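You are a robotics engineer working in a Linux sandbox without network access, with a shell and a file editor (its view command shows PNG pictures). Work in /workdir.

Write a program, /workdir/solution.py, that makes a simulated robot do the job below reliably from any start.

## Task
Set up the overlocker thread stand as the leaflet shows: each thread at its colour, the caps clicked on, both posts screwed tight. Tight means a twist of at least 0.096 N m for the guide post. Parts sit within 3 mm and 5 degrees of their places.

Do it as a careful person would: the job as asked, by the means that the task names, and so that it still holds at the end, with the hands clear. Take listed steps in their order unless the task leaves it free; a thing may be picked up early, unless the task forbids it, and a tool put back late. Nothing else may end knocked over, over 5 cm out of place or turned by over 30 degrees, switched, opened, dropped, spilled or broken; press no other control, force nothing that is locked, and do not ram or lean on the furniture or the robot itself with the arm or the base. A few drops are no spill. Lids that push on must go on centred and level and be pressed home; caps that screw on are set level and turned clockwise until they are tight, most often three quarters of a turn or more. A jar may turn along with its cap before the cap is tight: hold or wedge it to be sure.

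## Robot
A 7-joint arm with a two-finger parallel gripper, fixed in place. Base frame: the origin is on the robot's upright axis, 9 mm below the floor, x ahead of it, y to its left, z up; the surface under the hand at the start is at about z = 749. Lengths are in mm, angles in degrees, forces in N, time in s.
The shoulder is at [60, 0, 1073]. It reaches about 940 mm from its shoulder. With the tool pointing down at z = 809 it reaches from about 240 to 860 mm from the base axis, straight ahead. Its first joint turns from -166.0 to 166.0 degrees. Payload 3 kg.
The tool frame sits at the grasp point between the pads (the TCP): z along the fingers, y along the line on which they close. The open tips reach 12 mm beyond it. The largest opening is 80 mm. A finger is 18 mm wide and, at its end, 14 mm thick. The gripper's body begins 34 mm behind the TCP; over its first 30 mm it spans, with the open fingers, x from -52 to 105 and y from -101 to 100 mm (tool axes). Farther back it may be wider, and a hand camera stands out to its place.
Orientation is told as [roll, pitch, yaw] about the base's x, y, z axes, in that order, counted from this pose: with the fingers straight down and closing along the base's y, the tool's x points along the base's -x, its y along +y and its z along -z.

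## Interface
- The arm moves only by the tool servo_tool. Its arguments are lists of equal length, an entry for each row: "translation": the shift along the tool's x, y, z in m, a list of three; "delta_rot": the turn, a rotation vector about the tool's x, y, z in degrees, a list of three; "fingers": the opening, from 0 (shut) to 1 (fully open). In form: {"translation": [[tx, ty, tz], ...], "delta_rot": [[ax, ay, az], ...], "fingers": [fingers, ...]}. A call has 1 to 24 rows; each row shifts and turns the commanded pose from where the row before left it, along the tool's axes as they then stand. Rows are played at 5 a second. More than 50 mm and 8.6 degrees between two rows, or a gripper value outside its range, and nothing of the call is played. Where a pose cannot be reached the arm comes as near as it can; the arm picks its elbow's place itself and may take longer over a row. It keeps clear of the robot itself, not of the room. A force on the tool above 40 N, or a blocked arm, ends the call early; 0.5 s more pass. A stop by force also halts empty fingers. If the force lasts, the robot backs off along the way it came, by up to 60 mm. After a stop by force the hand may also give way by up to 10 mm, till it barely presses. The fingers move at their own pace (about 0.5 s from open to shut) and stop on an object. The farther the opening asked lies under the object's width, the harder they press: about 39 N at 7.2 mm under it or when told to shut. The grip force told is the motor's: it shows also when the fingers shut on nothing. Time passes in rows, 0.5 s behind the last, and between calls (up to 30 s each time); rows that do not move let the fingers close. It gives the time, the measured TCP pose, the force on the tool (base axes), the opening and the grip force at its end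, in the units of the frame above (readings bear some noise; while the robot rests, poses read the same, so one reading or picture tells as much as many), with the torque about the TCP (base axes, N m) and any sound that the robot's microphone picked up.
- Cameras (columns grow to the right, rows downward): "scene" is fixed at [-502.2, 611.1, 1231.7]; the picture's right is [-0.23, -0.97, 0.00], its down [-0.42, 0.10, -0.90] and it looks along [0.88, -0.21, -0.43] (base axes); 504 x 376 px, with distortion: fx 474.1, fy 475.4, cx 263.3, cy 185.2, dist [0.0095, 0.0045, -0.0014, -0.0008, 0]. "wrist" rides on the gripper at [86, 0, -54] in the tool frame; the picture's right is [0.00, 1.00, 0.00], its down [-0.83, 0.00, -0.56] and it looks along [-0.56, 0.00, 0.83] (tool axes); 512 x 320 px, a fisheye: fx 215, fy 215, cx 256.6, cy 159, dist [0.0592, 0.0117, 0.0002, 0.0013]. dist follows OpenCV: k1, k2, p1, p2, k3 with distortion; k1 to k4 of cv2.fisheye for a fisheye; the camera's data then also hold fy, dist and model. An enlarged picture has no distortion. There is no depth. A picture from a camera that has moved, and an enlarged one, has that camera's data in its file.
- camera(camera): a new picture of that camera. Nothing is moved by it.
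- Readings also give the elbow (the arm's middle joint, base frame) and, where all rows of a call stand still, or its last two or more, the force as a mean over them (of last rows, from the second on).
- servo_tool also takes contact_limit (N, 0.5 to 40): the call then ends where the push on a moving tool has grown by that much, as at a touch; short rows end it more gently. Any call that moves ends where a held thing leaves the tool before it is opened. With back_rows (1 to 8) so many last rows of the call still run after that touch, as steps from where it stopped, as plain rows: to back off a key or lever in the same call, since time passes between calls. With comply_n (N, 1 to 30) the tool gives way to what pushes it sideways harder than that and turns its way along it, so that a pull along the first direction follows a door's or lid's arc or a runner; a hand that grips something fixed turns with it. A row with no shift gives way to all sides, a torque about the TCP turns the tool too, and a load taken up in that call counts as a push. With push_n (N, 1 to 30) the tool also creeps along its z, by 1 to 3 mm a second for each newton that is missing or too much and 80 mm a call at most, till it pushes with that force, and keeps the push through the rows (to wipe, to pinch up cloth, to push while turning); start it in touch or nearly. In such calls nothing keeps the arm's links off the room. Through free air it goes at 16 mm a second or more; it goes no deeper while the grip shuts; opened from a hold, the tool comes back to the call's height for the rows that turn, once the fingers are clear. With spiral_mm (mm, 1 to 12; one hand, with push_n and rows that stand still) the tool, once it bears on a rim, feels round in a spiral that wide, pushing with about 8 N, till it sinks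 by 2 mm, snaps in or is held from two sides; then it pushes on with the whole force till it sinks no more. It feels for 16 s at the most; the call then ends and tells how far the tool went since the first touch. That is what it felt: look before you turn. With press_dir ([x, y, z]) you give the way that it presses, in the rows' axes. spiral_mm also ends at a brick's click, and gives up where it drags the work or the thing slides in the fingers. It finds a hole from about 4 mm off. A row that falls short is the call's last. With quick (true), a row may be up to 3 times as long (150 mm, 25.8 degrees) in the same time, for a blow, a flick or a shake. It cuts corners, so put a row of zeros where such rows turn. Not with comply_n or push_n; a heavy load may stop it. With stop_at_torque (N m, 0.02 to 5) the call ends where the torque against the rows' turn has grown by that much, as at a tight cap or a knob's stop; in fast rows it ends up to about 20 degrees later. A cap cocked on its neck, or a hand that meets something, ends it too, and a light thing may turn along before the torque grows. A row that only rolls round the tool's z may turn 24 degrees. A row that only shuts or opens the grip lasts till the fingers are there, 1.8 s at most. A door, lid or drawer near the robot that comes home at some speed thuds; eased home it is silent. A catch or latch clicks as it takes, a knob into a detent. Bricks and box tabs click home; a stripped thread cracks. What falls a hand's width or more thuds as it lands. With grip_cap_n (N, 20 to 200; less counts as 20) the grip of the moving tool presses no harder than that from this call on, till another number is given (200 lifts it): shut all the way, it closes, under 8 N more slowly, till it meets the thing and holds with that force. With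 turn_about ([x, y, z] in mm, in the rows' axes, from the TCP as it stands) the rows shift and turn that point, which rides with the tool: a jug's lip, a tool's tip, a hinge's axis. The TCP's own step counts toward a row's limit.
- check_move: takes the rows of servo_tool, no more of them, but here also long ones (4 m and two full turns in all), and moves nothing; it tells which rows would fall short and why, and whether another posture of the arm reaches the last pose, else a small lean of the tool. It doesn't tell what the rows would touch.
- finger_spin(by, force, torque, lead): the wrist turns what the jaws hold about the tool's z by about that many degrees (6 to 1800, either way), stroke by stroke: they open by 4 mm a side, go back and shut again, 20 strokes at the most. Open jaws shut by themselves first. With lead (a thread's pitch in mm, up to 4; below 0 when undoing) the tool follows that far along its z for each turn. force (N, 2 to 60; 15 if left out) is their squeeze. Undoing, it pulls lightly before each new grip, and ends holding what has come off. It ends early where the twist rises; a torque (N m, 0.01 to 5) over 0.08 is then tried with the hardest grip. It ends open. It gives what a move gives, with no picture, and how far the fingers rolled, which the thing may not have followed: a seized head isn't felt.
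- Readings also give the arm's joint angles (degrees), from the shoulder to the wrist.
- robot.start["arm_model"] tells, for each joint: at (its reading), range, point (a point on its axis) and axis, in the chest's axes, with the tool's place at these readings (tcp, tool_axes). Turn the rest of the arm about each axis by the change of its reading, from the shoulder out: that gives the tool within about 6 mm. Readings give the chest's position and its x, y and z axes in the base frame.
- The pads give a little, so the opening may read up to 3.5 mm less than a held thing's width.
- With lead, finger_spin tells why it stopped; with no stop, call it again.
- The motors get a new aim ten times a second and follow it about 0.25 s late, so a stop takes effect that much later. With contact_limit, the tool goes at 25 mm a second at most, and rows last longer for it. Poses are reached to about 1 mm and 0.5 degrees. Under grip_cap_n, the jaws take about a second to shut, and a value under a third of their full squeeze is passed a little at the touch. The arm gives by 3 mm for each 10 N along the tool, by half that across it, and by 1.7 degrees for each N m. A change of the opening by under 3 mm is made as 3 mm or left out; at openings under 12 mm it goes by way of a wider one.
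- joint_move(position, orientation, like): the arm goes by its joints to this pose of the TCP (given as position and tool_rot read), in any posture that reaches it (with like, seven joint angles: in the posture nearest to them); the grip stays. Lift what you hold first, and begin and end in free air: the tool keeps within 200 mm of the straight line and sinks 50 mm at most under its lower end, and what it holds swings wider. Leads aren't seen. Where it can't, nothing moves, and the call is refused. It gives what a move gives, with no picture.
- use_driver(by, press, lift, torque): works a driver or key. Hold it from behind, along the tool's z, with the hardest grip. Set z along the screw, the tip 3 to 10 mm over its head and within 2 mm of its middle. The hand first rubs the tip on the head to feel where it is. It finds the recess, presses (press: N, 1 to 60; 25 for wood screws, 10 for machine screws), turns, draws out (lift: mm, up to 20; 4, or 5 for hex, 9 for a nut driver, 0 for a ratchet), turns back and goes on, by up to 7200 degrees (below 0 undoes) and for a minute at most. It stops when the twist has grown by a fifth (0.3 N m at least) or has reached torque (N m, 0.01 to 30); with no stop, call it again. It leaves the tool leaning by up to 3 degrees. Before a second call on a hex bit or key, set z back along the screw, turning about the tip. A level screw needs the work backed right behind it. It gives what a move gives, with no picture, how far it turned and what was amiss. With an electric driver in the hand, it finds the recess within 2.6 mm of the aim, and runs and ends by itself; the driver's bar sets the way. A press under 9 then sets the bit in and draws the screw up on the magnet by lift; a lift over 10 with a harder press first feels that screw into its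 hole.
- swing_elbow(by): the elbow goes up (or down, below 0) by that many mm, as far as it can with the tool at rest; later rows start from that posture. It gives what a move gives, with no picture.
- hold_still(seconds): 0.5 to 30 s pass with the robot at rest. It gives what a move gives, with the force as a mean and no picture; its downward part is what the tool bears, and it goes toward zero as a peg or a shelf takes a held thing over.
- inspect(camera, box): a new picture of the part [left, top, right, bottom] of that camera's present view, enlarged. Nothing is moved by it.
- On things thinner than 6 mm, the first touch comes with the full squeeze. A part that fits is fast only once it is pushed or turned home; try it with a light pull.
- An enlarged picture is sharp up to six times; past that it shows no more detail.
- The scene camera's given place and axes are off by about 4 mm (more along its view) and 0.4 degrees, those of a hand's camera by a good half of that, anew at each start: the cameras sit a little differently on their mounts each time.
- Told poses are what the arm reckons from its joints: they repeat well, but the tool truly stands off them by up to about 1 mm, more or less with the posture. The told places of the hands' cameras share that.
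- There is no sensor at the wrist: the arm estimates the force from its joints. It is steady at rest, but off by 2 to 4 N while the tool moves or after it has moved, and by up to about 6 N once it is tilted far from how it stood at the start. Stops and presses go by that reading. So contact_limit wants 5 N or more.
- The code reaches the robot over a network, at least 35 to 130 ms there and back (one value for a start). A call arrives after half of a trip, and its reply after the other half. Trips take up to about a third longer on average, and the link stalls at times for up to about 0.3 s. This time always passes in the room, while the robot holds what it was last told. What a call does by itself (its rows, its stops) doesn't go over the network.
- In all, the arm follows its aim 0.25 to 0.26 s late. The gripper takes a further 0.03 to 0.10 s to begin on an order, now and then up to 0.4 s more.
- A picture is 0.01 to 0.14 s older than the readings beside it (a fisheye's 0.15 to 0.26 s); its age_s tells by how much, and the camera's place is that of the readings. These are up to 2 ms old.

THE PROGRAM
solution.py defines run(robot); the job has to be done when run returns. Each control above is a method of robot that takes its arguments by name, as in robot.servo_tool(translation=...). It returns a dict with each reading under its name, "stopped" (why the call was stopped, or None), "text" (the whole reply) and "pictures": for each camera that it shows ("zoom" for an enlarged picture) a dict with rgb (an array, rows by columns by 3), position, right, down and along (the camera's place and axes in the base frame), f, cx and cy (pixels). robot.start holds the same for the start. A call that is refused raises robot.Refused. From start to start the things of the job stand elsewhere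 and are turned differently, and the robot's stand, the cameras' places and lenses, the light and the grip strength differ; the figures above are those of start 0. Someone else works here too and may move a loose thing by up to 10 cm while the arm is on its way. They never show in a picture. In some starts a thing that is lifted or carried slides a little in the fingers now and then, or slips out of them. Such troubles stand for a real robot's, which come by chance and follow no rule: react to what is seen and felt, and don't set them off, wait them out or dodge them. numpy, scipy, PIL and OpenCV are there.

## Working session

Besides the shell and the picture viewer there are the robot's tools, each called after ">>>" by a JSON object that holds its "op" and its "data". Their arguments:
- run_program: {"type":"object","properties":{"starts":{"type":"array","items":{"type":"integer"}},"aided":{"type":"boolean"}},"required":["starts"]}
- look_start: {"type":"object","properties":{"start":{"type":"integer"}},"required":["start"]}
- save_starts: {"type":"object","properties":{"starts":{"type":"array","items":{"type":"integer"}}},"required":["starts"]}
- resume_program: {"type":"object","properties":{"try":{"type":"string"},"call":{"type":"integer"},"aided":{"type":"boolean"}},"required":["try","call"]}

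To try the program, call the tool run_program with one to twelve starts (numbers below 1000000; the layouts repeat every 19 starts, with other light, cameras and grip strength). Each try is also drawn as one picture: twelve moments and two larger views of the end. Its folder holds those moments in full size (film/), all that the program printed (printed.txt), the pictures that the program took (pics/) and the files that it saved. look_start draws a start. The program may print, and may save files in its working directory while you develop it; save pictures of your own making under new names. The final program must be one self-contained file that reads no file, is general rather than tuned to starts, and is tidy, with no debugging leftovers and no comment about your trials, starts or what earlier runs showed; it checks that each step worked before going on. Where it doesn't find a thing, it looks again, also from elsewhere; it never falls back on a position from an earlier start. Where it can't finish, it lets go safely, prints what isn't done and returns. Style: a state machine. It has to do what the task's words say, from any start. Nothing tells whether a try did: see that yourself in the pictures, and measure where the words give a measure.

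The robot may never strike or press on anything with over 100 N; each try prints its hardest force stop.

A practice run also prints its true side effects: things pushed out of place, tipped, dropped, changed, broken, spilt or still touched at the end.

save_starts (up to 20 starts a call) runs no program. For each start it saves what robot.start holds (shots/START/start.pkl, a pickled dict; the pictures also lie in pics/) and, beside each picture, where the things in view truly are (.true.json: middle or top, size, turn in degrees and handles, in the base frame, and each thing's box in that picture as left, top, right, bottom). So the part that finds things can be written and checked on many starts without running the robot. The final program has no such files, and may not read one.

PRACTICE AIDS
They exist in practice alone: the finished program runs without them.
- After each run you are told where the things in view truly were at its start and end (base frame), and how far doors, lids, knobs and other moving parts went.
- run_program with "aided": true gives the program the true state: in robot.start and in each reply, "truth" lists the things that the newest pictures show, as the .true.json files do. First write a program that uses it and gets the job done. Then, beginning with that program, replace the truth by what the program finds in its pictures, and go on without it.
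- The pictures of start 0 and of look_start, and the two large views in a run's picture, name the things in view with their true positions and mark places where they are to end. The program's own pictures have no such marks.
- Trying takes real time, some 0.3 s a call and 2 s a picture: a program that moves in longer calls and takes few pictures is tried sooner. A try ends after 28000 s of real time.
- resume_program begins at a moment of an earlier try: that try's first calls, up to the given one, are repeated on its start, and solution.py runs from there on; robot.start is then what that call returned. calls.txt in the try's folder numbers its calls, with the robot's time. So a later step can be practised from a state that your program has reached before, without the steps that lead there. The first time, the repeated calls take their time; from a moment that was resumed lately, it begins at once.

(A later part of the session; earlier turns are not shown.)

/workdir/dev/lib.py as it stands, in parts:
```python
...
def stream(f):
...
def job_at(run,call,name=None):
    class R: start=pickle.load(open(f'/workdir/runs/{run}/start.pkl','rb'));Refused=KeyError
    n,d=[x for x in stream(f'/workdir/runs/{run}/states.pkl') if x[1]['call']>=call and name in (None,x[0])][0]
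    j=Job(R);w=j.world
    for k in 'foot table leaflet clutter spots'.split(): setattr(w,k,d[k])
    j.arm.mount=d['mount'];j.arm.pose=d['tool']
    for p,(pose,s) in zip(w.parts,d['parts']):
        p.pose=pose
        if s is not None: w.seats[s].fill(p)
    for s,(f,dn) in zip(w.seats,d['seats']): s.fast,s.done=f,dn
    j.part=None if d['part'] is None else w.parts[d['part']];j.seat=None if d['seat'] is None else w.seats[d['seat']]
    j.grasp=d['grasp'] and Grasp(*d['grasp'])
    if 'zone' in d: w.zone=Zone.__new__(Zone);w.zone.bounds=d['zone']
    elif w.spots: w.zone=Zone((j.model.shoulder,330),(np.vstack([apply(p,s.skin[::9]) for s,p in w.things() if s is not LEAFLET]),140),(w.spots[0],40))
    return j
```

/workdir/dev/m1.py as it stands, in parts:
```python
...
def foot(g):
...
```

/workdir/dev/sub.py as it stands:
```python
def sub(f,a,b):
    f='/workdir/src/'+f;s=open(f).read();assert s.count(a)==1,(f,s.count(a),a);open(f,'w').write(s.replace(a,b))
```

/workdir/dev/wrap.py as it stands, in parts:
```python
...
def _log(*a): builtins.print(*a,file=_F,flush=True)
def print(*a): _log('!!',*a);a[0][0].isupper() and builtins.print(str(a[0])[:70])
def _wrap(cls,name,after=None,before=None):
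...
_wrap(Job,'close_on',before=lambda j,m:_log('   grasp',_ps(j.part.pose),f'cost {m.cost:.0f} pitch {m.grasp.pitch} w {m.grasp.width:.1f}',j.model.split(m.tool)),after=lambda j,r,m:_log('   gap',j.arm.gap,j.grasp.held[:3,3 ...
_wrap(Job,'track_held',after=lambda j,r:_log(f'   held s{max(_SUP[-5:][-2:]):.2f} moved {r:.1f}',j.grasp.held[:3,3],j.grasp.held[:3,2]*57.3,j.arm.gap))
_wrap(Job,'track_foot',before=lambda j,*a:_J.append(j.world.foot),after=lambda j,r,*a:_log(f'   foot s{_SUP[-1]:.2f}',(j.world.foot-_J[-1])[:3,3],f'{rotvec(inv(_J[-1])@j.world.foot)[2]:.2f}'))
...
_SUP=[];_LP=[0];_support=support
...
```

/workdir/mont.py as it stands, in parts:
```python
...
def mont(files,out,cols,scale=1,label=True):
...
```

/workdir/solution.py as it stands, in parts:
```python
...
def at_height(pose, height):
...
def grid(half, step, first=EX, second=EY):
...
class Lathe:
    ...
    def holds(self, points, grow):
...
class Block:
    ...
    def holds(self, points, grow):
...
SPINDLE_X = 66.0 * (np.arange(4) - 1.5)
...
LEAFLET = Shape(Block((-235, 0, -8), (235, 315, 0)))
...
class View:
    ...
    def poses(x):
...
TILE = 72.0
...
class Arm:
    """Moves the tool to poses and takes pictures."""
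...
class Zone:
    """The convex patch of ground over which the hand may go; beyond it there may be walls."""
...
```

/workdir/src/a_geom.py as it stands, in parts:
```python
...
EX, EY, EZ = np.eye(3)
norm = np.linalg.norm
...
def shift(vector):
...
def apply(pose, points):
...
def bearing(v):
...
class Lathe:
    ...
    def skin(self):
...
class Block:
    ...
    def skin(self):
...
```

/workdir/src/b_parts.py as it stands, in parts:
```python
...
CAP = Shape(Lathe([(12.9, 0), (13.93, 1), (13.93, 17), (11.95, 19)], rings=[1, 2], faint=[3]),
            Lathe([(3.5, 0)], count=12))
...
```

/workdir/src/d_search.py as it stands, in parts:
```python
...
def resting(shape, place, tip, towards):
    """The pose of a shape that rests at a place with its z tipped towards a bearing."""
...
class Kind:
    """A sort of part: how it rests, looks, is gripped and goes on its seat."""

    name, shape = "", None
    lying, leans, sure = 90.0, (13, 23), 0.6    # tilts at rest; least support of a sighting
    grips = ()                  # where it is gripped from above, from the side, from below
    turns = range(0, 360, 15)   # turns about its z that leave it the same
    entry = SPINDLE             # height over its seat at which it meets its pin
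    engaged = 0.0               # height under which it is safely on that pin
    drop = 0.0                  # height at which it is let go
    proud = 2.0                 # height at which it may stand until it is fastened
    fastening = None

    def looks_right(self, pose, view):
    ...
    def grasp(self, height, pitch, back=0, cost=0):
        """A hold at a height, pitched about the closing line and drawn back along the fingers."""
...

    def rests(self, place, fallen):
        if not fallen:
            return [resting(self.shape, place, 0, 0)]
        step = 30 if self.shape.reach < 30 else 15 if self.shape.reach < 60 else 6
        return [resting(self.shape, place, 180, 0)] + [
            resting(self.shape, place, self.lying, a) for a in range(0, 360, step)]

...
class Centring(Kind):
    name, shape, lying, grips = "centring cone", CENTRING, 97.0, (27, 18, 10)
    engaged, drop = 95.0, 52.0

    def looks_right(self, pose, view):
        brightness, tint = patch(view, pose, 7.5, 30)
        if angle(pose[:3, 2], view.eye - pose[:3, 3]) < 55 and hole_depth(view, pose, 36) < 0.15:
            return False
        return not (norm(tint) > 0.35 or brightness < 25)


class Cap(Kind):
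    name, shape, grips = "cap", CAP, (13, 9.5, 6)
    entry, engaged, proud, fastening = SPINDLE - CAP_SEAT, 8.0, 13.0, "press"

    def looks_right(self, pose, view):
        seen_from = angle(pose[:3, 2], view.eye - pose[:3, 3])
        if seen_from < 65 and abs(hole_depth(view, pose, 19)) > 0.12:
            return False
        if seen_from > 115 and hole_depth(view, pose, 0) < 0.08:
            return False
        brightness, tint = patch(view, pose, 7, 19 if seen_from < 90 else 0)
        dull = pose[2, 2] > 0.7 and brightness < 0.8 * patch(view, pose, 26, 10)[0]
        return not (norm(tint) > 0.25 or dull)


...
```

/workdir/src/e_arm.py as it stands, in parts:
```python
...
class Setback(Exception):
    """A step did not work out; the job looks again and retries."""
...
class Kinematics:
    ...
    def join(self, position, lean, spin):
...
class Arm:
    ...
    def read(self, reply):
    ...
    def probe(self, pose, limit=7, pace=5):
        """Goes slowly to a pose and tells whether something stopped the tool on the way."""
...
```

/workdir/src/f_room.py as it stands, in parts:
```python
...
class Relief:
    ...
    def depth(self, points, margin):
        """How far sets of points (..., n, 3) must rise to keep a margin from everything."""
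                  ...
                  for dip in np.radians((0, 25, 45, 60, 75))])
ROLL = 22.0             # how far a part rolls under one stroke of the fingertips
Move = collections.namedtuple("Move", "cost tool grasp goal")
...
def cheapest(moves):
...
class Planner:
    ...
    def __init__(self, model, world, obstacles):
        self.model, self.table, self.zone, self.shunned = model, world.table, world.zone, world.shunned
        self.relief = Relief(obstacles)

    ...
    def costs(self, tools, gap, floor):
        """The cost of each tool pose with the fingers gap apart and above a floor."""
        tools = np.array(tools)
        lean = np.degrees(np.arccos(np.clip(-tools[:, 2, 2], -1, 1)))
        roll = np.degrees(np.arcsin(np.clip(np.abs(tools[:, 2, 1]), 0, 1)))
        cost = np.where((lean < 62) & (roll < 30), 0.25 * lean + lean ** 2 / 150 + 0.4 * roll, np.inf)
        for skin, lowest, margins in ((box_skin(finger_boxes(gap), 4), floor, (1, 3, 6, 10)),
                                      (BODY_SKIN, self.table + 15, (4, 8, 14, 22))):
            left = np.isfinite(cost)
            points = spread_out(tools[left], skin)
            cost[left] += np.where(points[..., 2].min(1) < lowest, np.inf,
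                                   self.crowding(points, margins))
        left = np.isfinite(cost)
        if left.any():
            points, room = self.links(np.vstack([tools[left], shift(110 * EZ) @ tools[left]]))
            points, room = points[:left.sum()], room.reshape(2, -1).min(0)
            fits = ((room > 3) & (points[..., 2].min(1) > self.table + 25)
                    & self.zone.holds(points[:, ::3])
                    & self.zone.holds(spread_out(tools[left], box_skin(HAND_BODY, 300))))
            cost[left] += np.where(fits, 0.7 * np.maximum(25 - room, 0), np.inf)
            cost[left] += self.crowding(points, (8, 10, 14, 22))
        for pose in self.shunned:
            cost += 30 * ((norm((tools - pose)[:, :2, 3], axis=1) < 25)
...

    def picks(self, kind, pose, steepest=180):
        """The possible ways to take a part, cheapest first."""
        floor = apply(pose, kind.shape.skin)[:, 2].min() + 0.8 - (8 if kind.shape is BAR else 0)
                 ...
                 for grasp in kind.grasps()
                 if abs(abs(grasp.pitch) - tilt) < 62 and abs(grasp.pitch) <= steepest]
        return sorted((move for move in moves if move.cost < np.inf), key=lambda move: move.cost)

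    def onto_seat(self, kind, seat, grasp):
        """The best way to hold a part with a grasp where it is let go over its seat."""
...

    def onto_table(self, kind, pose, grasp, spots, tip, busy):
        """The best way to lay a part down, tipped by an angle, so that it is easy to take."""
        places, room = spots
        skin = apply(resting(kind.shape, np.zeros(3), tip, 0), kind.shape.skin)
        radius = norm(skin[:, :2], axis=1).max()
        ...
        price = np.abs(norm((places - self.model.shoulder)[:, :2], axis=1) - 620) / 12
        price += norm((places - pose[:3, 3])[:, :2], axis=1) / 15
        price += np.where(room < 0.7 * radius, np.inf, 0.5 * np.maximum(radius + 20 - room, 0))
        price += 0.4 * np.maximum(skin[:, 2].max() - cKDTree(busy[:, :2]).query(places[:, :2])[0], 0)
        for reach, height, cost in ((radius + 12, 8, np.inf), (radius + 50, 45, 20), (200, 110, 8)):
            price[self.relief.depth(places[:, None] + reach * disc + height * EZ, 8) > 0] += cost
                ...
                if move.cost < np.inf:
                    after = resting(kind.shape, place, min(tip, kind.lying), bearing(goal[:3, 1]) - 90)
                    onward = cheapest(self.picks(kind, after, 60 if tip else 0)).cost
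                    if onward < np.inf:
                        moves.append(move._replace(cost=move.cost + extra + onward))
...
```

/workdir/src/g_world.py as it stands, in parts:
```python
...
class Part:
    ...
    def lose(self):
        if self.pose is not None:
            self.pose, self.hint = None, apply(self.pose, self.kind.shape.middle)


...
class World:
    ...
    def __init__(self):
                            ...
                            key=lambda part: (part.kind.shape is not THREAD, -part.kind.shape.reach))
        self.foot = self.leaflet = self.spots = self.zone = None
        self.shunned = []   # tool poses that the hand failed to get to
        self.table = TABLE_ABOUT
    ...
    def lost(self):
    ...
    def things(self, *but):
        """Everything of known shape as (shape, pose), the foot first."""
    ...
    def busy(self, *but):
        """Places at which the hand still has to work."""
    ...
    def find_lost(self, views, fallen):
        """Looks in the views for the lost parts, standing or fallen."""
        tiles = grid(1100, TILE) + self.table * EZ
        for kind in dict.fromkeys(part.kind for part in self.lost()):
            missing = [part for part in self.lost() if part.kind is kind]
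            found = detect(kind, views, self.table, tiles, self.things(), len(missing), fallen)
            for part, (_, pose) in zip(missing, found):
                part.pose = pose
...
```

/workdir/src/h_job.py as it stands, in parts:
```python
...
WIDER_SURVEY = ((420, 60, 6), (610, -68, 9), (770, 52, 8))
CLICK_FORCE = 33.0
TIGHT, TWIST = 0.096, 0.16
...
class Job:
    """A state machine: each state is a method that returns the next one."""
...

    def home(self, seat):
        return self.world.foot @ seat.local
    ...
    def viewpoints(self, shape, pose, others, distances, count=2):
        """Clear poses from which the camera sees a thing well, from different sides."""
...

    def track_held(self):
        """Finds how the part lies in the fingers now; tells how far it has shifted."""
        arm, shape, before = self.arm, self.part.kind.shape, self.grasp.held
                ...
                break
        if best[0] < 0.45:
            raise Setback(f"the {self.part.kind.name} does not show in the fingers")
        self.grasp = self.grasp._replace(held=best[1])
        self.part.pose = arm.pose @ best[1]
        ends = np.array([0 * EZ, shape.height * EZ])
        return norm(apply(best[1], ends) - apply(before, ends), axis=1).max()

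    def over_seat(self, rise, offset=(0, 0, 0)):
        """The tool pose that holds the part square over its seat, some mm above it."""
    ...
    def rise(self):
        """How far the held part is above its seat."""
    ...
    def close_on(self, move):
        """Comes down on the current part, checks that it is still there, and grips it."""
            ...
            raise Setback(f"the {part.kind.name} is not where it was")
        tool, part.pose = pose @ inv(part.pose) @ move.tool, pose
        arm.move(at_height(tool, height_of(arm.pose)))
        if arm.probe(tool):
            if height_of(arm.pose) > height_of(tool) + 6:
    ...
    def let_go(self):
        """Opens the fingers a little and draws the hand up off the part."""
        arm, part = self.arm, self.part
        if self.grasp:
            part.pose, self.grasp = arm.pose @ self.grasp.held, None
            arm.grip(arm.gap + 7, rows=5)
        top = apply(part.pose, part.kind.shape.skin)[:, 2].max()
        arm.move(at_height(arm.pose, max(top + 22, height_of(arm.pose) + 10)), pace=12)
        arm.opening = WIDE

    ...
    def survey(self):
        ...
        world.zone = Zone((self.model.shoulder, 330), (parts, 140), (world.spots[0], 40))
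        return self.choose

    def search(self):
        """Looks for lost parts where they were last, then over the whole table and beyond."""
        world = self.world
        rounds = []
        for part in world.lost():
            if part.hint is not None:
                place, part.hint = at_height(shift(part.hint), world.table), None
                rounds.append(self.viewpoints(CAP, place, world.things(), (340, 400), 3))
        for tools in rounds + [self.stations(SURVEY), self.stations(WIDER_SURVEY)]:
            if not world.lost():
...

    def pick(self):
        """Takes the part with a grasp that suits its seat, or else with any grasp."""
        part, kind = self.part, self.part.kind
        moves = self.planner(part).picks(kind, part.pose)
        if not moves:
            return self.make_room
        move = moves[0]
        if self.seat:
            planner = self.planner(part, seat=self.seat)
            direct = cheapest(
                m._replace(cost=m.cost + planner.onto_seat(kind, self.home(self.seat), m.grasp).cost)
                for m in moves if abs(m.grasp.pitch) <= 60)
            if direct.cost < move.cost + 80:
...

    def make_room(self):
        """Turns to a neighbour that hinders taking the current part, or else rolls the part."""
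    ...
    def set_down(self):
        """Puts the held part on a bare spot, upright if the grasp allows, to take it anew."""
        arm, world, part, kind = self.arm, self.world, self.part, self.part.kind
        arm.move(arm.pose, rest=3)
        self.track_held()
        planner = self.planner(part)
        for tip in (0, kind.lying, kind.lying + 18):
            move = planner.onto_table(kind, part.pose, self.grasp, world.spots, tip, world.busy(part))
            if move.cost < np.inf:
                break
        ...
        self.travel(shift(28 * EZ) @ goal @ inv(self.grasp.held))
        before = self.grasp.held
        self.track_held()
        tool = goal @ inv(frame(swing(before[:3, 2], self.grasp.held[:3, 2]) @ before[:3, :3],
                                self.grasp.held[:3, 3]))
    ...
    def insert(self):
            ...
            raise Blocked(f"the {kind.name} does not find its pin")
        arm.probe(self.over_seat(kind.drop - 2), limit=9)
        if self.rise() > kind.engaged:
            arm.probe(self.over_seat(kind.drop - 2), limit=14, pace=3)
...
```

```bash
cd /workdir && python3 dev/t13.py 017_start46 386;  python3 dev/t13.py 017_start48 382 | head -30; grep -n "POSTURE" runs/017*/trace.txt | cut -c1-150 | head -30
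```

```text
centring cone [724.25 -37.09 753.58] [-0.85  0.52 -0.08] foot [512.18 397.24 757.22] 37.40885014796131 shoulder [  60.2    -0.08 1072.7 ] seat [590.82 457.39 757.18]
21 75 10 [ 4.83  0.   19.29] inf
21 -75 10 [-4.83  0.   19.29] inf
29 75 22 [10.63  0.   20.85] inf
29 -75 22 [-10.63   0.    20.85] inf
41 -60 10 [-4.33  0.   29.5 ] 74.06300801092857
43 -60 22 [-9.53  0.   32.5 ] 86.06300801092857
seat by pitch
-90 inf
-75 inf
-60 inf
-45 24.802241469756964
-30 13.53995527885286
-15 5.283088954621553
0 0.027669086185445037
15 5.257506158372929
30 13.501349353607113
45 24.730479368346916
60 38.956449245411
75 inf
90 inf
blue thread [418.91 709.72 765.34] [-0.99 -0.1  -0.07] foot [530.5  282.67 756.2 ] 28.44518868620559 shoulder [  60.1    -0.12 1073.  ] seat [617.55 329.83 756.4 ]
7 75 0 [-0.  0. 50.] inf
7 -75 0 [ 0.  0. 50.] inf
16 -60 0 [ 0.   0.  77.5] 73.90197950404139
17 -75 10 [-4.83  0.   51.29] inf
17 75 10 [ 4.83  0.   51.29] inf
23 -75 15.75 [-4.83  0.   26.29] inf
23 75 15.75 [ 4.83  0.   26.29] inf
23 -75 16.0 [-4.83  0.   73.29] inf
23 75 16.0 [ 4.83  0.   73.29] inf
26 -75 18.75 [-4.83  0.   14.29] inf
26 75 18.75 [ 4.83  0.   14.29] inf
26 -75 18.75 [-4.83  0.   84.29] inf
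26 75 18.75 [ 4.83  0.   84.29] inf
26 -60 10 [-4.33  0.   80.  ] 68.90197950404139
29 -75 22 [-10.63   0.    52.85] inf
29 75 22 [10.63  0.   52.85] inf
50 -60 22 [-9.53  0.   83.  ] 74.90197950404139
seat by pitch
-90 inf
-75 inf
-60 73.90197950404139
-45 32.65085490609398
-30 13.410194451613268
-15 5.187866196011138
0 0.03471730140215014
15 5.187866196011138
30 13.410194451613268
45 27.29052970540075
60 50.7875413231015
runs/017_start24/trace.txt:176:   POSTURE [  80.2   56.3  -21.5   95.7  -30.   -23.6 -138.3] [  68.8   53.8   -0.6   98.8    0.1  -21.9 -179.3]
runs/017_start48/trace.txt:134:   POSTURE [ 45.3  70.2  20.6  53.6   3.9  36.8 -51.1] [ 56.1  68.6   0.9  52.3  29.3  39.6 -60.9]
runs/017_start48/trace.txt:147:   POSTURE [  53.1   72.7   25.    45.3  -15.8   71.1 -117.5] [  64.3   70.3    0.2   45.5    9.5   70.4 -125.3]
runs/017_start48/trace.txt:155:   POSTURE [ 38.8  66.9  23.6  62.7 -10.9  27.3 -58.5] [ 53.7  64.1   0.8  62.   24.3  28.8 -75.7]
runs/017_start48/trace.txt:235:   POSTURE [ 45.1  51.1  27.1  74.6 -17.7  53.8 -43.4] [ 64.   47.5   0.1  75.    7.9  52.6 -55.8]
runs/017_start53/trace.txt:34:   POSTURE [ 51.9  43.1 -19.1 103.8   2.8  25.2  49.1] [ 33.7  41.1  -0.7 102.9 -23.1  27.3  65.8]
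runs/017_start53/trace.txt:56:   POSTURE [ 66.5  23.5 -18.  125.5  10.3   2.7   2.7] [ 45.3  22.3  -1.5 124.1 -30.3   4.2  34.8]
runs/017_start55/trace.txt:24:   POSTURE [ -5.4  24.9 -27.9 137.7  29.8  23.  -71.7] [-37.6  21.3  -0.  139.1  -0.5  19.9 -50. ]
runs/017_start55/trace.txt:46:   POSTURE [ -3.1  20.  -22.8 144.9  24.7  18.1 -70.7] [-30.5  17.9  -0.  145.9  -0.5  16.2 -52.4]
runs/017_start55/trace.txt:344:   POSTURE [  5.9  17.8 -25.  155.5  38.2  11.4  41.3] [-28.6  15.   -0.1 157.7  -3.9   8.   72.1]
```

```bash
cd /workdir && cat > /tmp/e.py <<'E'
exec(open('dev/sub.py').read())
sub('d_search.py','''    grips = ()                  # where''','''    rocks = ()                  # tilts from which it drops back onto its base
    grips = ()                  # where''')
sub('d_search.py','''    def rests(self, place, fallen):
        if not fallen:''','''    def landings(self):
        """The tilts at which it may be let go on the table, each with the tilt it then rests at."""
        return ([(tip, 0) for tip in (0, *self.rocks)]
                + [(self.lying, self.lying), (self.lying + 18, self.lying), (180, 180)])

    def rests(self, place, fallen):
        if not fallen:''')
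sub('d_search.py','''    engaged, drop = 95.0, 52.0''','''    rocks, engaged, drop = (12, 24), 95.0, 57.0''')
sub('d_search.py','''    name, shape, grips = "cap", CAP, (13, 9.5, 6)''','''    name, shape, rocks, grips = "cap", CAP, (12, 24), (13, 9.5, 6)''')
sub('f_room.py','''    def onto_table(self, kind, pose, grasp, spots, tip, busy):
        """The best way to lay a part down, tipped by an angle, so that it is easy to take."""
        places, room = spots
''','''    def onto_table(self, part, grasp, tip, rest):
        """The best way to put a part down at one of its landings, so that it is easy to take."""
        kind, (places, room) = part.kind, self.world.spots
''')
sub('f_room.py','''        price += norm((places - pose[:3, 3])[:, :2], axis=1) / 15
        price += np.where(room < 0.7 * radius, np.inf, 0.5 * np.maximum(radius + 20 - room, 0))
        price += 0.4 * np.maximum(skin[:, 2].max() - cKDTree(busy[:, :2]).query(places[:, :2])[0], 0)
''','''        price += norm((places - part.pose[:3, 3])[:, :2], axis=1) / 15
        price += np.where(room < 0.7 * radius, np.inf, 0.5 * np.maximum(radius + 35 - room, 0))
        apart_from_work = cKDTree(self.world.busy(part)[:, :2]).query(places[:, :2])[0]
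        price += 0.4 * np.maximum(skin[:, 2].max() - apart_from_work, 0)
''')
sub('f_room.py','''                    after = resting(kind.shape, place, min(tip, kind.lying), bearing(goal[:3, 1]) - 90)
                    onward = cheapest(self.picks(kind, after, 60 if tip else 0)).cost
''','''                    after = resting(kind.shape, place, rest, bearing(goal[:3, 1]) - 90)
                    onward = cheapest(self.picks(kind, after, max(rest - 30, 0))).cost
''')
sub('f_room.py','''        self.model, self.table, self.zone, self.shunned = model, world.table, world.zone, world.shunned
''','''        self.model, self.world, self.table, self.zone = model, world, world.table, world.zone
''')
sub('f_room.py','''        for pose in self.shunned:''','''        for pose in self.world.shunned:''')
s=open('src/h_job.py').read()
a=s.index('    def pick(self):');b=s.index('    def make_room(self):')
s=s[:a]+'''    def pick(self):
        """Takes the part with a grasp that suits its seat, or else with one that helps to right it."""
        moves = self.planner(self.part).picks(self.part.kind, self.part.pose)
        if not moves:
            return self.make_room
        move, self.seat = self.best_route(moves)
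        self.close_on(move)
        self.origin = self.arm.pose
        self.arm.move(shift(30 * EZ) @ self.arm.pose, pace=10)
        return self.carry if self.seat else self.set_down

'''+s[b:]
s=s.replace('''    def home(self, seat):''','''    def best_route(self, moves):
        """The way to take the current part that leads on best, and the seat if it leads there."""
        part, seat = self.part, self.seat
        routes = [(move.cost + DETOUR + 2 * rest + abs(tip - rest) + lean / 2, move, (tip, rest))
                  for move in moves for tip, rest in part.kind.landings()
                  for lean in [abs(abs(move.grasp.pitch) - tip)] if lean < STEEPEST]
        if seat:
            planner = self.planner(part, seat=seat)
            routes += [(move.cost + planner.onto_seat(part.kind, self.home(seat), move.grasp).cost,
                        move, None) for move in moves if abs(move.grasp.pitch) < STEEPEST]
        planner = self.planner(part)
        for cost, move, landing in sorted(routes, key=lambda route: route[0]):
            if not landing and cost < np.inf:
                return move, seat
            if landing and planner.onto_table(part, move.grasp, *landing).cost < np.inf:
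                return move, None
        raise Setback(f"there is nowhere to put the {part.kind.name}")

    def home(self, seat):''')
s=s.replace('''CLICK_FORCE = 33.0''','''DETOUR = 60.0           # what it costs to put a part down and take it anew
CLICK_FORCE = 33.0''')
s=s.replace('''        arm, world, part, kind = self.arm, self.world, self.part, self.part.kind
        arm.move(arm.pose, rest=3)
        self.track_held()
        planner = self.planner(part)
        for tip in (0, kind.lying, kind.lying + 18):
            move = planner.onto_table(kind, part.pose, self.grasp, world.spots, tip, world.busy(part))
''','''        arm, part = self.arm, self.part
        arm.move(arm.pose, rest=3)
        self.track_held(needed=False)
        planner = self.planner(part)
        for landing in part.kind.landings():
            move = planner.onto_table(part, self.grasp, *landing)
''')
s=s.replace('''        before = self.grasp.held
        self.track_held()
''','''        before = self.grasp.held
        self.track_held(needed=False)
''')
s=s.replace('''    def track_held(self):
        """Finds how the part lies in the fingers now; tells how far it has shifted."""''','''    def track_held(self, needed=True):
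        """Finds how the part lies in the fingers now."""''')
s=s.replace('''        if best[0] < 0.45:
            raise Setback(f"the {self.part.kind.name} does not show in the fingers")
        self.grasp = self.grasp._replace(held=best[1])
        self.part.pose = arm.pose @ best[1]
        ends = np.array([0 * EZ, shape.height * EZ])
        return norm(apply(best[1], ends) - apply(before, ends), axis=1).max()
''','''        if best[0] > 0.45:
            self.grasp = self.grasp._replace(held=best[1])
        elif needed:
            raise Setback(f"the {self.part.kind.name} does not show in the fingers")
        self.part.pose = arm.pose @ self.grasp.held
''')
s=s.replace('''        arm.probe(self.over_seat(kind.drop - 2), limit=9)
''','''        if self.rise() > kind.drop + 16:
            arm.probe(self.over_seat(kind.drop + 10), limit=9)
        arm.probe(self.over_seat(kind.drop - 2), limit=9, pace=2)
''')
open('src/h_job.py','w').write(s)
sub('f_room.py','''ROLL = 22.0  ''','''STEEPEST = 62.0         # the most that the tool may lean
ROLL = 22.0  ''')
sub('f_room.py','''np.where((lean < 62) &''','''np.where((lean < STEEPEST) &''')
sub('f_room.py','''    def picks(self, kind, pose, steepest=180):
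        """The possible ways to take a part, cheapest first."""''','''    def picks(self, kind, pose, pitch=180):
        """The possible ways to take a part with grasps of up to some pitch."""''')
sub('f_room.py','''                 if abs(abs(grasp.pitch) - tilt) < 62 and abs(grasp.pitch) <= steepest]
        return sorted((move for move in moves if move.cost < np.inf), key=lambda move: move.cost)''','''                 if abs(abs(grasp.pitch) - tilt) < STEEPEST and abs(grasp.pitch) <= pitch]
        return [move for move in moves if move.cost < np.inf]''')
s=open('dev/wrap.py').read()
s=s.replace('''_wrap(Job,'track_held',after=lambda j,r:_log(f'   held s{max(_SUP[-5:][-2:]):.2f} moved {r:.1f}',''','''_wrap(Job,'track_held',before=lambda j,**k:_J.append(j.grasp.held),after=lambda j,r,**k:_log(f'   held s{max(_SUP[-5:][-2:]):.2f} moved {norm((_J[-1]-j.grasp.held)[:3,3]):.1f}',''')
open('dev/wrap.py','w').write(s)
E
python3 /tmp/e.py
cat > dev/t14.py <<'E'
exec(open('/workdir/dev/lib.py').read())
def chain(j,p,seat,verbose=True):
    o=[]
    for n in range(6):
        j.part,j.seat=p,seat
        mv=j.planner(p).picks(p.kind,p.pose)
        if not mv: o.append('nopick');break
        try: m,s=j.best_route(mv)
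        except Setback as e: o.append(str(e));break
        if s: o.append(f'p{m.grasp.pitch} c{m.cost:.0f} SEAT c{j.planner(p,seat=s).onto_seat(p.kind,j.home(s),m.grasp).cost:.0f}');break
        for L in p.kind.landings():
            t=j.planner(p).onto_table(p,m.grasp,*L)
            if t.cost<np.inf:break
        o.append(f'p{m.grasp.pitch} c{m.cost:.0f} tip{L[0]:.0f} c{t.cost:.0f} @{t.goal[0,3]:.0f},{t.goal[1,3]:.0f}')
        mid=apply(t.goal,p.kind.shape.middle);mid[2]=j.world.table
        p.pose=resting(p.kind.shape,mid,L[1],bearing(t.goal[:3,2]))
    return o
if __name__=='__main__':
  for run,c in (('017_start24',317),('017_start24',392),('017_start46',292),('017_start48',329),('017_start48',354)):
    j=job_at(run,c,'pick');t=time.time();print(run,c,chain(j,j.part,j.seat),f'{time.time()-t:.0f}s')
  for name,si in (('centring cone',3),('cap',11),('guide post',13)):
    S=[d for n,d in stream('/workdir/runs/017_start53/states.pkl') if n=='pick' and d['seat']==si]
    for tip,b in ((None,0),(None,90),(None,200),(180,0)):
        j=job_at('017_start53',S[0]['call'],'pick');p=j.part
        if tip and si==13: continue
        pl=j.world.spots[0][(j.world.spots[1]-norm(j.world.spots[0]-j.world.foot[:3,3],axis=1)/5).argmax()]
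        p.pose=resting(p.kind.shape,pl,tip or p.kind.lying,b);t=time.time()
        print(name,pl[:2],tip,b,chain(j,p,j.seat),f'{time.time()-t:.0f}s')
E
python3 dev/t14.py
```

```text
017_start24 317 ['p-90 c1 tip94 c41 @177,698', 'p-60 c26 SEAT c78'] 4s
017_start24 392 ['p-60 c26 SEAT c78'] 1s
017_start46 292 ['p-105 c38 tip97 c88 @420,491', 'p-60 c38 SEAT c74'] 4s
017_start48 329 ['p-105 c23 tip94 c64 @361,722', 'p-45 c33 SEAT c33'] 4s
017_start48 354 ['p-105 c37 tip94 c131 @722,186', 'p-90 c1 tip94 c53 @655,-307', 'p-60 c38 SEAT c90'] 10s
centring cone [436. 948.] None 0 ['nopick'] 0s
centring cone [436. 948.] None 90 ['nopick'] 0s
centring cone [436. 948.] None 200 ['nopick'] 0s
centring cone [436. 948.] 180 0 ['nopick'] 1s
cap [436. 948.] None 0 ['nopick'] 0s
cap [436. 948.] None 90 ['nopick'] 0s
cap [436. 948.] None 200 ['nopick'] 0s
cap [436. 948.] 180 0 ['nopick'] 0s
guide post [436. 948.] None 0 ['nopick'] 0s
guide post [436. 948.] None 90 ['nopick'] 0s
guide post [436. 948.] None 200 ['nopick'] 0s
```

```bash
cd /workdir && cat > dev/t15.py <<'E'
__name__='x';exec(open('/workdir/dev/t14.py').read())
rng=np.random.default_rng(int(sys.argv[2]))
run=sys.argv[1]
for name,si,n in (('centring cone',3,8),('cap',11,8),('thread',7,5),('guide post',13,4)):
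    S=[d for n,d in stream(f'/workdir/runs/{run}/states.pkl') if n=='pick' and d['seat']==si]
    for k in range(n):
        j=job_at(run,S[0]['call'],'pick');p=j.part;w=j.world
        tip=180 if k>=5 else p.kind.lying
        while 1:
            pl=w.foot[:3,3]+rng.normal(size=3)*170;pl[2]=w.table
            if cKDTree(w.spots[0]).query(pl)[0]>25 or norm((pl-j.model.shoulder)[:2])>820: continue
            p.pose=resting(p.kind.shape,pl,tip,rng.uniform(0,360))
            if j.planner(p).relief.depth(apply(p.pose,p.kind.shape.skin),1)<1: break
        t=time.time()
        print(name,pl[:2].round(),round(tip),chain(j,p,j.seat),f'{time.time()-t:.0f}s',flush=True)
E
python3 dev/t15.py 017_start53 0 > /tmp/a.txt & python3 dev/t15.py 017_start55 1 > /tmp/b.txt; wait; cat /tmp/a.txt /tmp/b.txt | tr -d "'"
```

```text
centring cone [267. 394.] 97 [p-60 c28 SEAT c49] 1s
centring cone [445. 288.] 97 [p-60 c57 SEAT c49] 1s
centring cone [356. 343.] 97 [p75 c31 tip24 c61 @366,361, p0 c0 SEAT c0] 4s
centring cone [311. 464.] 97 [p75 c19 tip24 c61 @299,404, p0 c0 SEAT c0] 4s
centring cone [615. 545.] 97 [p-105 c84 tip97 c90 @421,394, p-60 c28 SEAT c49] 4s
centring cone [594. 281.] 180 [p165 c15 tip115 c100 @425,352, p-60 c32 SEAT c49] 4s
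centring cone [601. 299.] 180 [p165 c9 tip115 c100 @425,352, p-60 c32 SEAT c49] 4s
centring cone [418. 315.] 180 [p165 c5 tip115 c91 @425,352, p-60 c32 SEAT c49] 5s
cap [409. 375.] 90 [p-90 c0 tip90 c46 @365,392, p-45 c35 SEAT c39] 5s
cap [455. 317.] 90 [p-90 c25 tip90 c47 @461,272, p-45 c35 SEAT c39] 5s
cap [626. 513.] 90 [nopick] 0s
cap [386. 325.] 90 [p-60 c24 SEAT c53] 1s
cap [ 80. 709.] 90 [p-60 c24 SEAT c53] 1s
cap [546. 565.] 180 [nopick] 0s
cap [338. 413.] 180 [p-135 c47 tip108 c77 @154,619, p-45 c35 SEAT c39] 6s
cap [392. 460.] 180 [p-135 c47 tip108 c78 @154,619, p-45 c35 SEAT c39] 6s
thread [456. 249.] 94 [p-60 c20 SEAT c43] 1s
thread [383. 420.] 94 [p-90 c1 tip94 c37 @416,405, p-45 c29 SEAT c25] 4s
thread [263. 420.] 94 [p-60 c26 SEAT c43] 1s
thread [387. 353.] 94 [p-60 c41 SEAT c53] 1s
thread [397. 731.] 94 [p-45 c29 SEAT c25] 1s
guide post [402. 330.] 90 [p-90 c10 tip90 c107 @404,419, p-45 c47 SEAT c47] 3s
guide post [369. 528.] 90 [p-45 c47 SEAT c47] 1s
guide post [363. 423.] 90 [p-45 c47 SEAT c47] 1s
guide post [317. 497.] 90 [p-90 c20 tip90 c104 @404,419, p-45 c47 SEAT c47] 4s
centring cone [378. 207.] 97 [p-60 c57 SEAT c49] 1s
centring cone [579. 220.] 97 [p120 c69 tip97 c99 @610,86, p-60 c32 SEAT c49] 5s
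centring cone [ 466. -105.] 97 [p-90 c16 tip97 c65 @472,-478, p-60 c28 SEAT c49] 4s
centring cone [616.  86.] 97 [p-90 c12 tip97 c59 @610,86, p-60 c32 SEAT c49] 5s
centring cone [534. -41.] 97 [p-60 c38 SEAT c49] 1s
centring cone [436. 253.] 180 [p-135 c48 tip115 c154 @669,6, p-60 c36 SEAT c49] 8s
centring cone [559.  39.] 180 [p165 c5 tip115 c108 @619,67, p-60 c32 SEAT c49] 4s
centring cone [470. -83.] 180 [p165 c15 tip115 c122 @619,51, p-60 c53 SEAT c49] 5s
cap [517. -89.] 90 [p90 c50 tip90 c49 @668,16, p-60 c24 SEAT c53] 4s
cap [588. 221.] 90 [p105 c71 tip90 c72 @509,438, p-45 c35 SEAT c39] 5s
cap [497.  30.] 90 [p-105 c27 tip90 c64 @612,-21, p-60 c28 SEAT c53] 4s
cap [657. 137.] 90 [p90 c4 tip90 c39 @669,48, p-60 c24 SEAT c53] 5s
cap [532.  -6.] 90 [p-45 c45 SEAT c39] 1s
cap [554.  -2.] 180 [p-135 c47 tip108 c104 @612,-5, p-60 c28 SEAT c53] 6s
cap [446. -91.] 180 [p180 c6 tip180 c49 @468,-460, p180 c0 tip180 c24 @468,-460, p180 c0 tip180 c24 @468,-460, p180 c0 tip180 c24 @468,-460, p180 c0 tip180 c24 @468,-460, p180 c0 tip180 c24 @468,-460] 45s
cap [597.  53.] 180 [p-135 c51 tip108 c132 @620,48, p-60 c59 SEAT c53] 5s
thread [ 513. -132.] 94 [p-105 c45 tip94 c74 @479,-474, p-60 c16 SEAT c39] 4s
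thread [ 503. -165.] 94 [nopick] 0s
thread [622. -48.] 94 [p-60 c30 SEAT c39] 1s
thread [345. 254.] 94 [p-60 c44 SEAT c49] 1s
thread [503.  -7.] 94 [nopick] 0s
guide post [ 548. -119.] 90 [p-60 c40 SEAT c61] 1s
guide post [374. 259.] 90 [p-90 c37 tip90 c120 @825,-409, p-60 c36 SEAT c61] 3s
guide post [641.  -5.] 90 [p90 c10 tip90 c78 @825,-409, p-60 c36 SEAT c61] 3s
guide post [661. 207.] 90 [p120 c36 tip108 c129 @777,-216, p-60 c36 SEAT c61] 4s
```

```bash
cd /workdir && cat > /tmp/e.py <<'E'
exec(open('dev/sub.py').read())
sub('d_search.py','''rocks, engaged, drop = (12, 24), 95.0, 57.0''','''rocks, engaged, drop = (15, 28, 38), 95.0, 57.0''')
sub('d_search.py','''CAP, (12, 24), (13''','''CAP, (15, 30, 43), (13''')
sub('f_room.py','max(rest - 30, 0)','0.75 * rest')
E
python3 /tmp/e.py; grep -A3 "^!! .*\(left the tool\|no longer\)" runs/01[4-7]*/trace.txt | grep -v "^--\|RECOVER\|CHOOSE" | cut -c1-150; grep -B4 "^!! .*\(left the tool\|no longer\)" runs/01[4-7]*/trace.txt | grep "CARRY\|SET_D\|INSERT" | cut -c1-100
cat > /tmp/v.py <<'E'
exec(open('/workdir/dev/lib.py').read())
fs=[]
for run in ('017_start55','017_start48','017_start46','017_start53'):
    j=job_at(run,60);sc=j.robot.start['pictures']['scene'];im=cv2.resize(np.array(sc['rgb'])[:,:,::-1],None,fx=2,fy=2)
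    R=np.array([sc['right'],sc['down'],sc['along']]);P,room=j.world.spots;L=(P-sc['position'])@R.T
    for u,r,p in zip(2*(sc['f']*L[:,:2]/L[:,2:]+(sc['cx'],sc['cy'])),room,P):
        if norm((p-j.model.shoulder)[:2])<880: cv2.circle(im,tuple(u.astype(int)),1,(0,160,0) if r>55 else (0,0,255),-1)
    cv2.imwrite(f'/tmp/{run}.png',im[180:640]);fs.append(f'/tmp/{run}.png')
import os;os.system('python3 mont.py /tmp/m.png 2 0.9 '+' '.join(fs))
E
python3 /tmp/v.py
```

```text
runs/014_start0/trace.txt:!! carry: stopped in row 3: the held thing left the tool; the commanded pose is now the measured one
runs/014_start0/trace.txt-   LOSE centring cone [694.9  82.  851.4] t0.2 [86.8 74.4 97.6 86.2]
runs/015_start0/trace.txt:!! carry: stopped in row 6: the held thing left the tool; the commanded pose is now the measured one
runs/015_start0/trace.txt-   LOSE cap [231.  542.2 901.5] t0.8 [97.2 96.7 55.9 92.5]
runs/016_start25/trace.txt:!! pick: stopped in row 5: the held thing left the tool; the commanded pose is now the measured one
runs/016_start25/trace.txt-   LOSE yellow thread [863.3 276.1 806.3] t94.2 [88.8 88.8 87.7 96.6]
runs/016_start46/trace.txt:!! set_down: stopped in row 5: the held thing left the tool; the commanded pose is now the measured one
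runs/016_start46/trace.txt-   LOSE red thread [514.  636.5 928.2] t93.9 [82.8 87.3 92.3 92.3]
runs/017_start46/trace.txt:!! carry: stopped in row 24: the held thing left the tool; the commanded pose is now the measured one
runs/017_start46/trace.txt-   LOSE centring cone [688.5 353.7 876.6] t50.4 [85.9 58.7 92.4 93.3]
runs/014_start0/trace.txt-CARRY c112 t192 r207 centring cone 1 
runs/015_start0/trace.txt-CARRY c438 t678 r789 cap 9 
runs/016_start46/trace.txt-SET_DOWN c244 t416 r936 red thread  
runs/017_start46/trace.txt-CARRY c195 t316 r322 centring cone 3 
```

View /tmp/m.png

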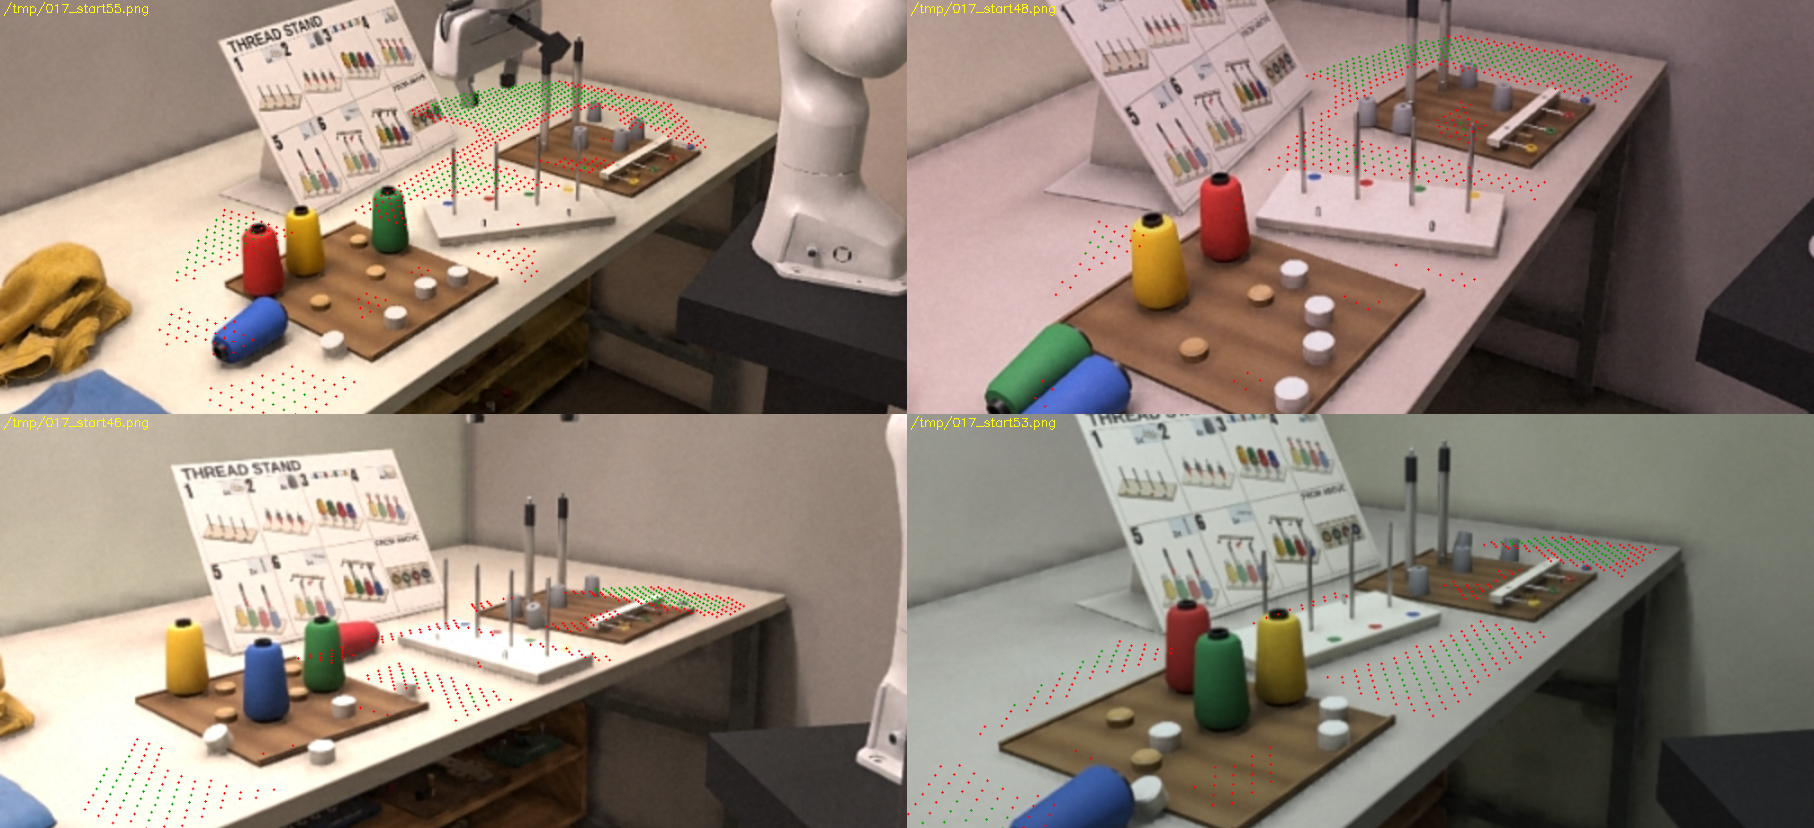

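```bash
cd /workdir && cat > /tmp/e.py <<'E'
exec(open('dev/sub.py').read())
sub('g_world.py','''        if self.pose is not None:
            self.pose, self.hint = None, apply(self.pose, self.kind.shape.middle)
''','''        if self.hint is None:
            self.hint = apply(self.pose, self.kind.shape.middle)
        self.pose = None
''')
sub('g_world.py','''        self.foot = self.leaflet = self.spots = self.zone = None
''','''        self.foot = self.leaflet = self.spots = None
        self.zone = None    # where the hand may go
        self.top = None     # where a part may lie
''')
sub('g_world.py','''        tiles = grid(1100, TILE) + self.table * EZ
''','''        tiles = grid(1100, TILE) + self.table * EZ
        if self.top:
            plate = apply(self.foot, [(x, y, 0) for x in SPINDLE_X for y in (-30, 40)])
            tiles = np.vstack([tiles[self.top.holds(tiles[:, None])], plate])
''')
sub('h_job.py','''        return self.choose

    def search(self):''','''        world.top = Zone((parts, TILE), (world.spots[0], TILE))
        return self.choose

    def search(self):''')
sub('h_job.py','''        rounds = []
        for part in world.lost():
            if part.hint is not None:
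                place, part.hint = at_height(shift(part.hint), world.table), None
                rounds.append(self.viewpoints(CAP, place, world.things(), (340, 400), 3))
''','''        places = [at_height(shift(part.hint), world.table)
                  for part in world.lost() if part.hint is not None]
        rounds = [self.viewpoints(CAP, place, world.things(), (340, 400), 3) for place in places]
''')
sub('h_job.py','''            part.pose = pose
        else:
            part.lose()''','''            part.pose, part.hint = pose, None
        else:
            part.lose()''')
s=open('dev/lib.py').read()
s=s.replace("    return j\n","    if w.spots: w.top=Zone((np.vstack([apply(p,s.skin[::9]) for s,p in w.things() if s is not LEAFLET]),TILE),(w.spots[0],TILE))\n    return j\n")
open('dev/lib.py','w').write(s)
E
python3 /tmp/e.py; cat dev/build.sh; cat > dev/drop.py <<'E'

# ======== development: drop parts in the middle of a carry
_DROP=[None];_ARMED=[0];_rng=[0]
_carry=Job.carry;_play=Arm.play
def _c(j):
    if _DROP[0] is None:
        _rng[0]=r=np.random.default_rng(int(abs(j.robot.start['position'][0])*10)+int(j.world.foot[0,3]*1000))
        _DROP[0]={int(r.integers(0,4)),int(r.integers(4,8)),int(r.integers(8,10)),int(r.integers(10,12)),int(r.integers(12,14)),14}
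    i=j.world.seats.index(j.seat)
    if i in _DROP[0]: _DROP[0].discard(i);_ARMED[0]=1
    return _carry(j)
_c.__name__='carry';Job.carry=_c
def _p(a,poses,**k):
    if _ARMED[0] and len(poses)>6:
        _ARMED[0]=0;n=int(_rng[0].integers(1,len(poses)-2))
        _play(a,poses[:n]);a.opening=min(a.gap+14,80);_play(a,poses[n:n+2]+[poses[n+1]]*2);a.opening=0;_play(a,[a.pose]*3)
        raise Setback(f'test drop at {n}/{len(poses)}')
    return _play(a,poses,**k)
Arm.play=_p
E
sh dev/build.sh dev/wrap.py dev/drop.py; tail -3 solution.py
```

```text
cd /workdir; cat src/[a-h]_*.py "$@" > solution.py; python3 -c "import runpy,os;os.chdir('/tmp');runpy.run_path('/workdir/solution.py')"
        raise Setback(f'test drop at {n}/{len(poses)}')
    return _play(a,poses,**k)
Arm.play=_p
```

```bash
cd /workdir && sh dev/build.sh dev/wrap.py
```

```text
(no output)
```

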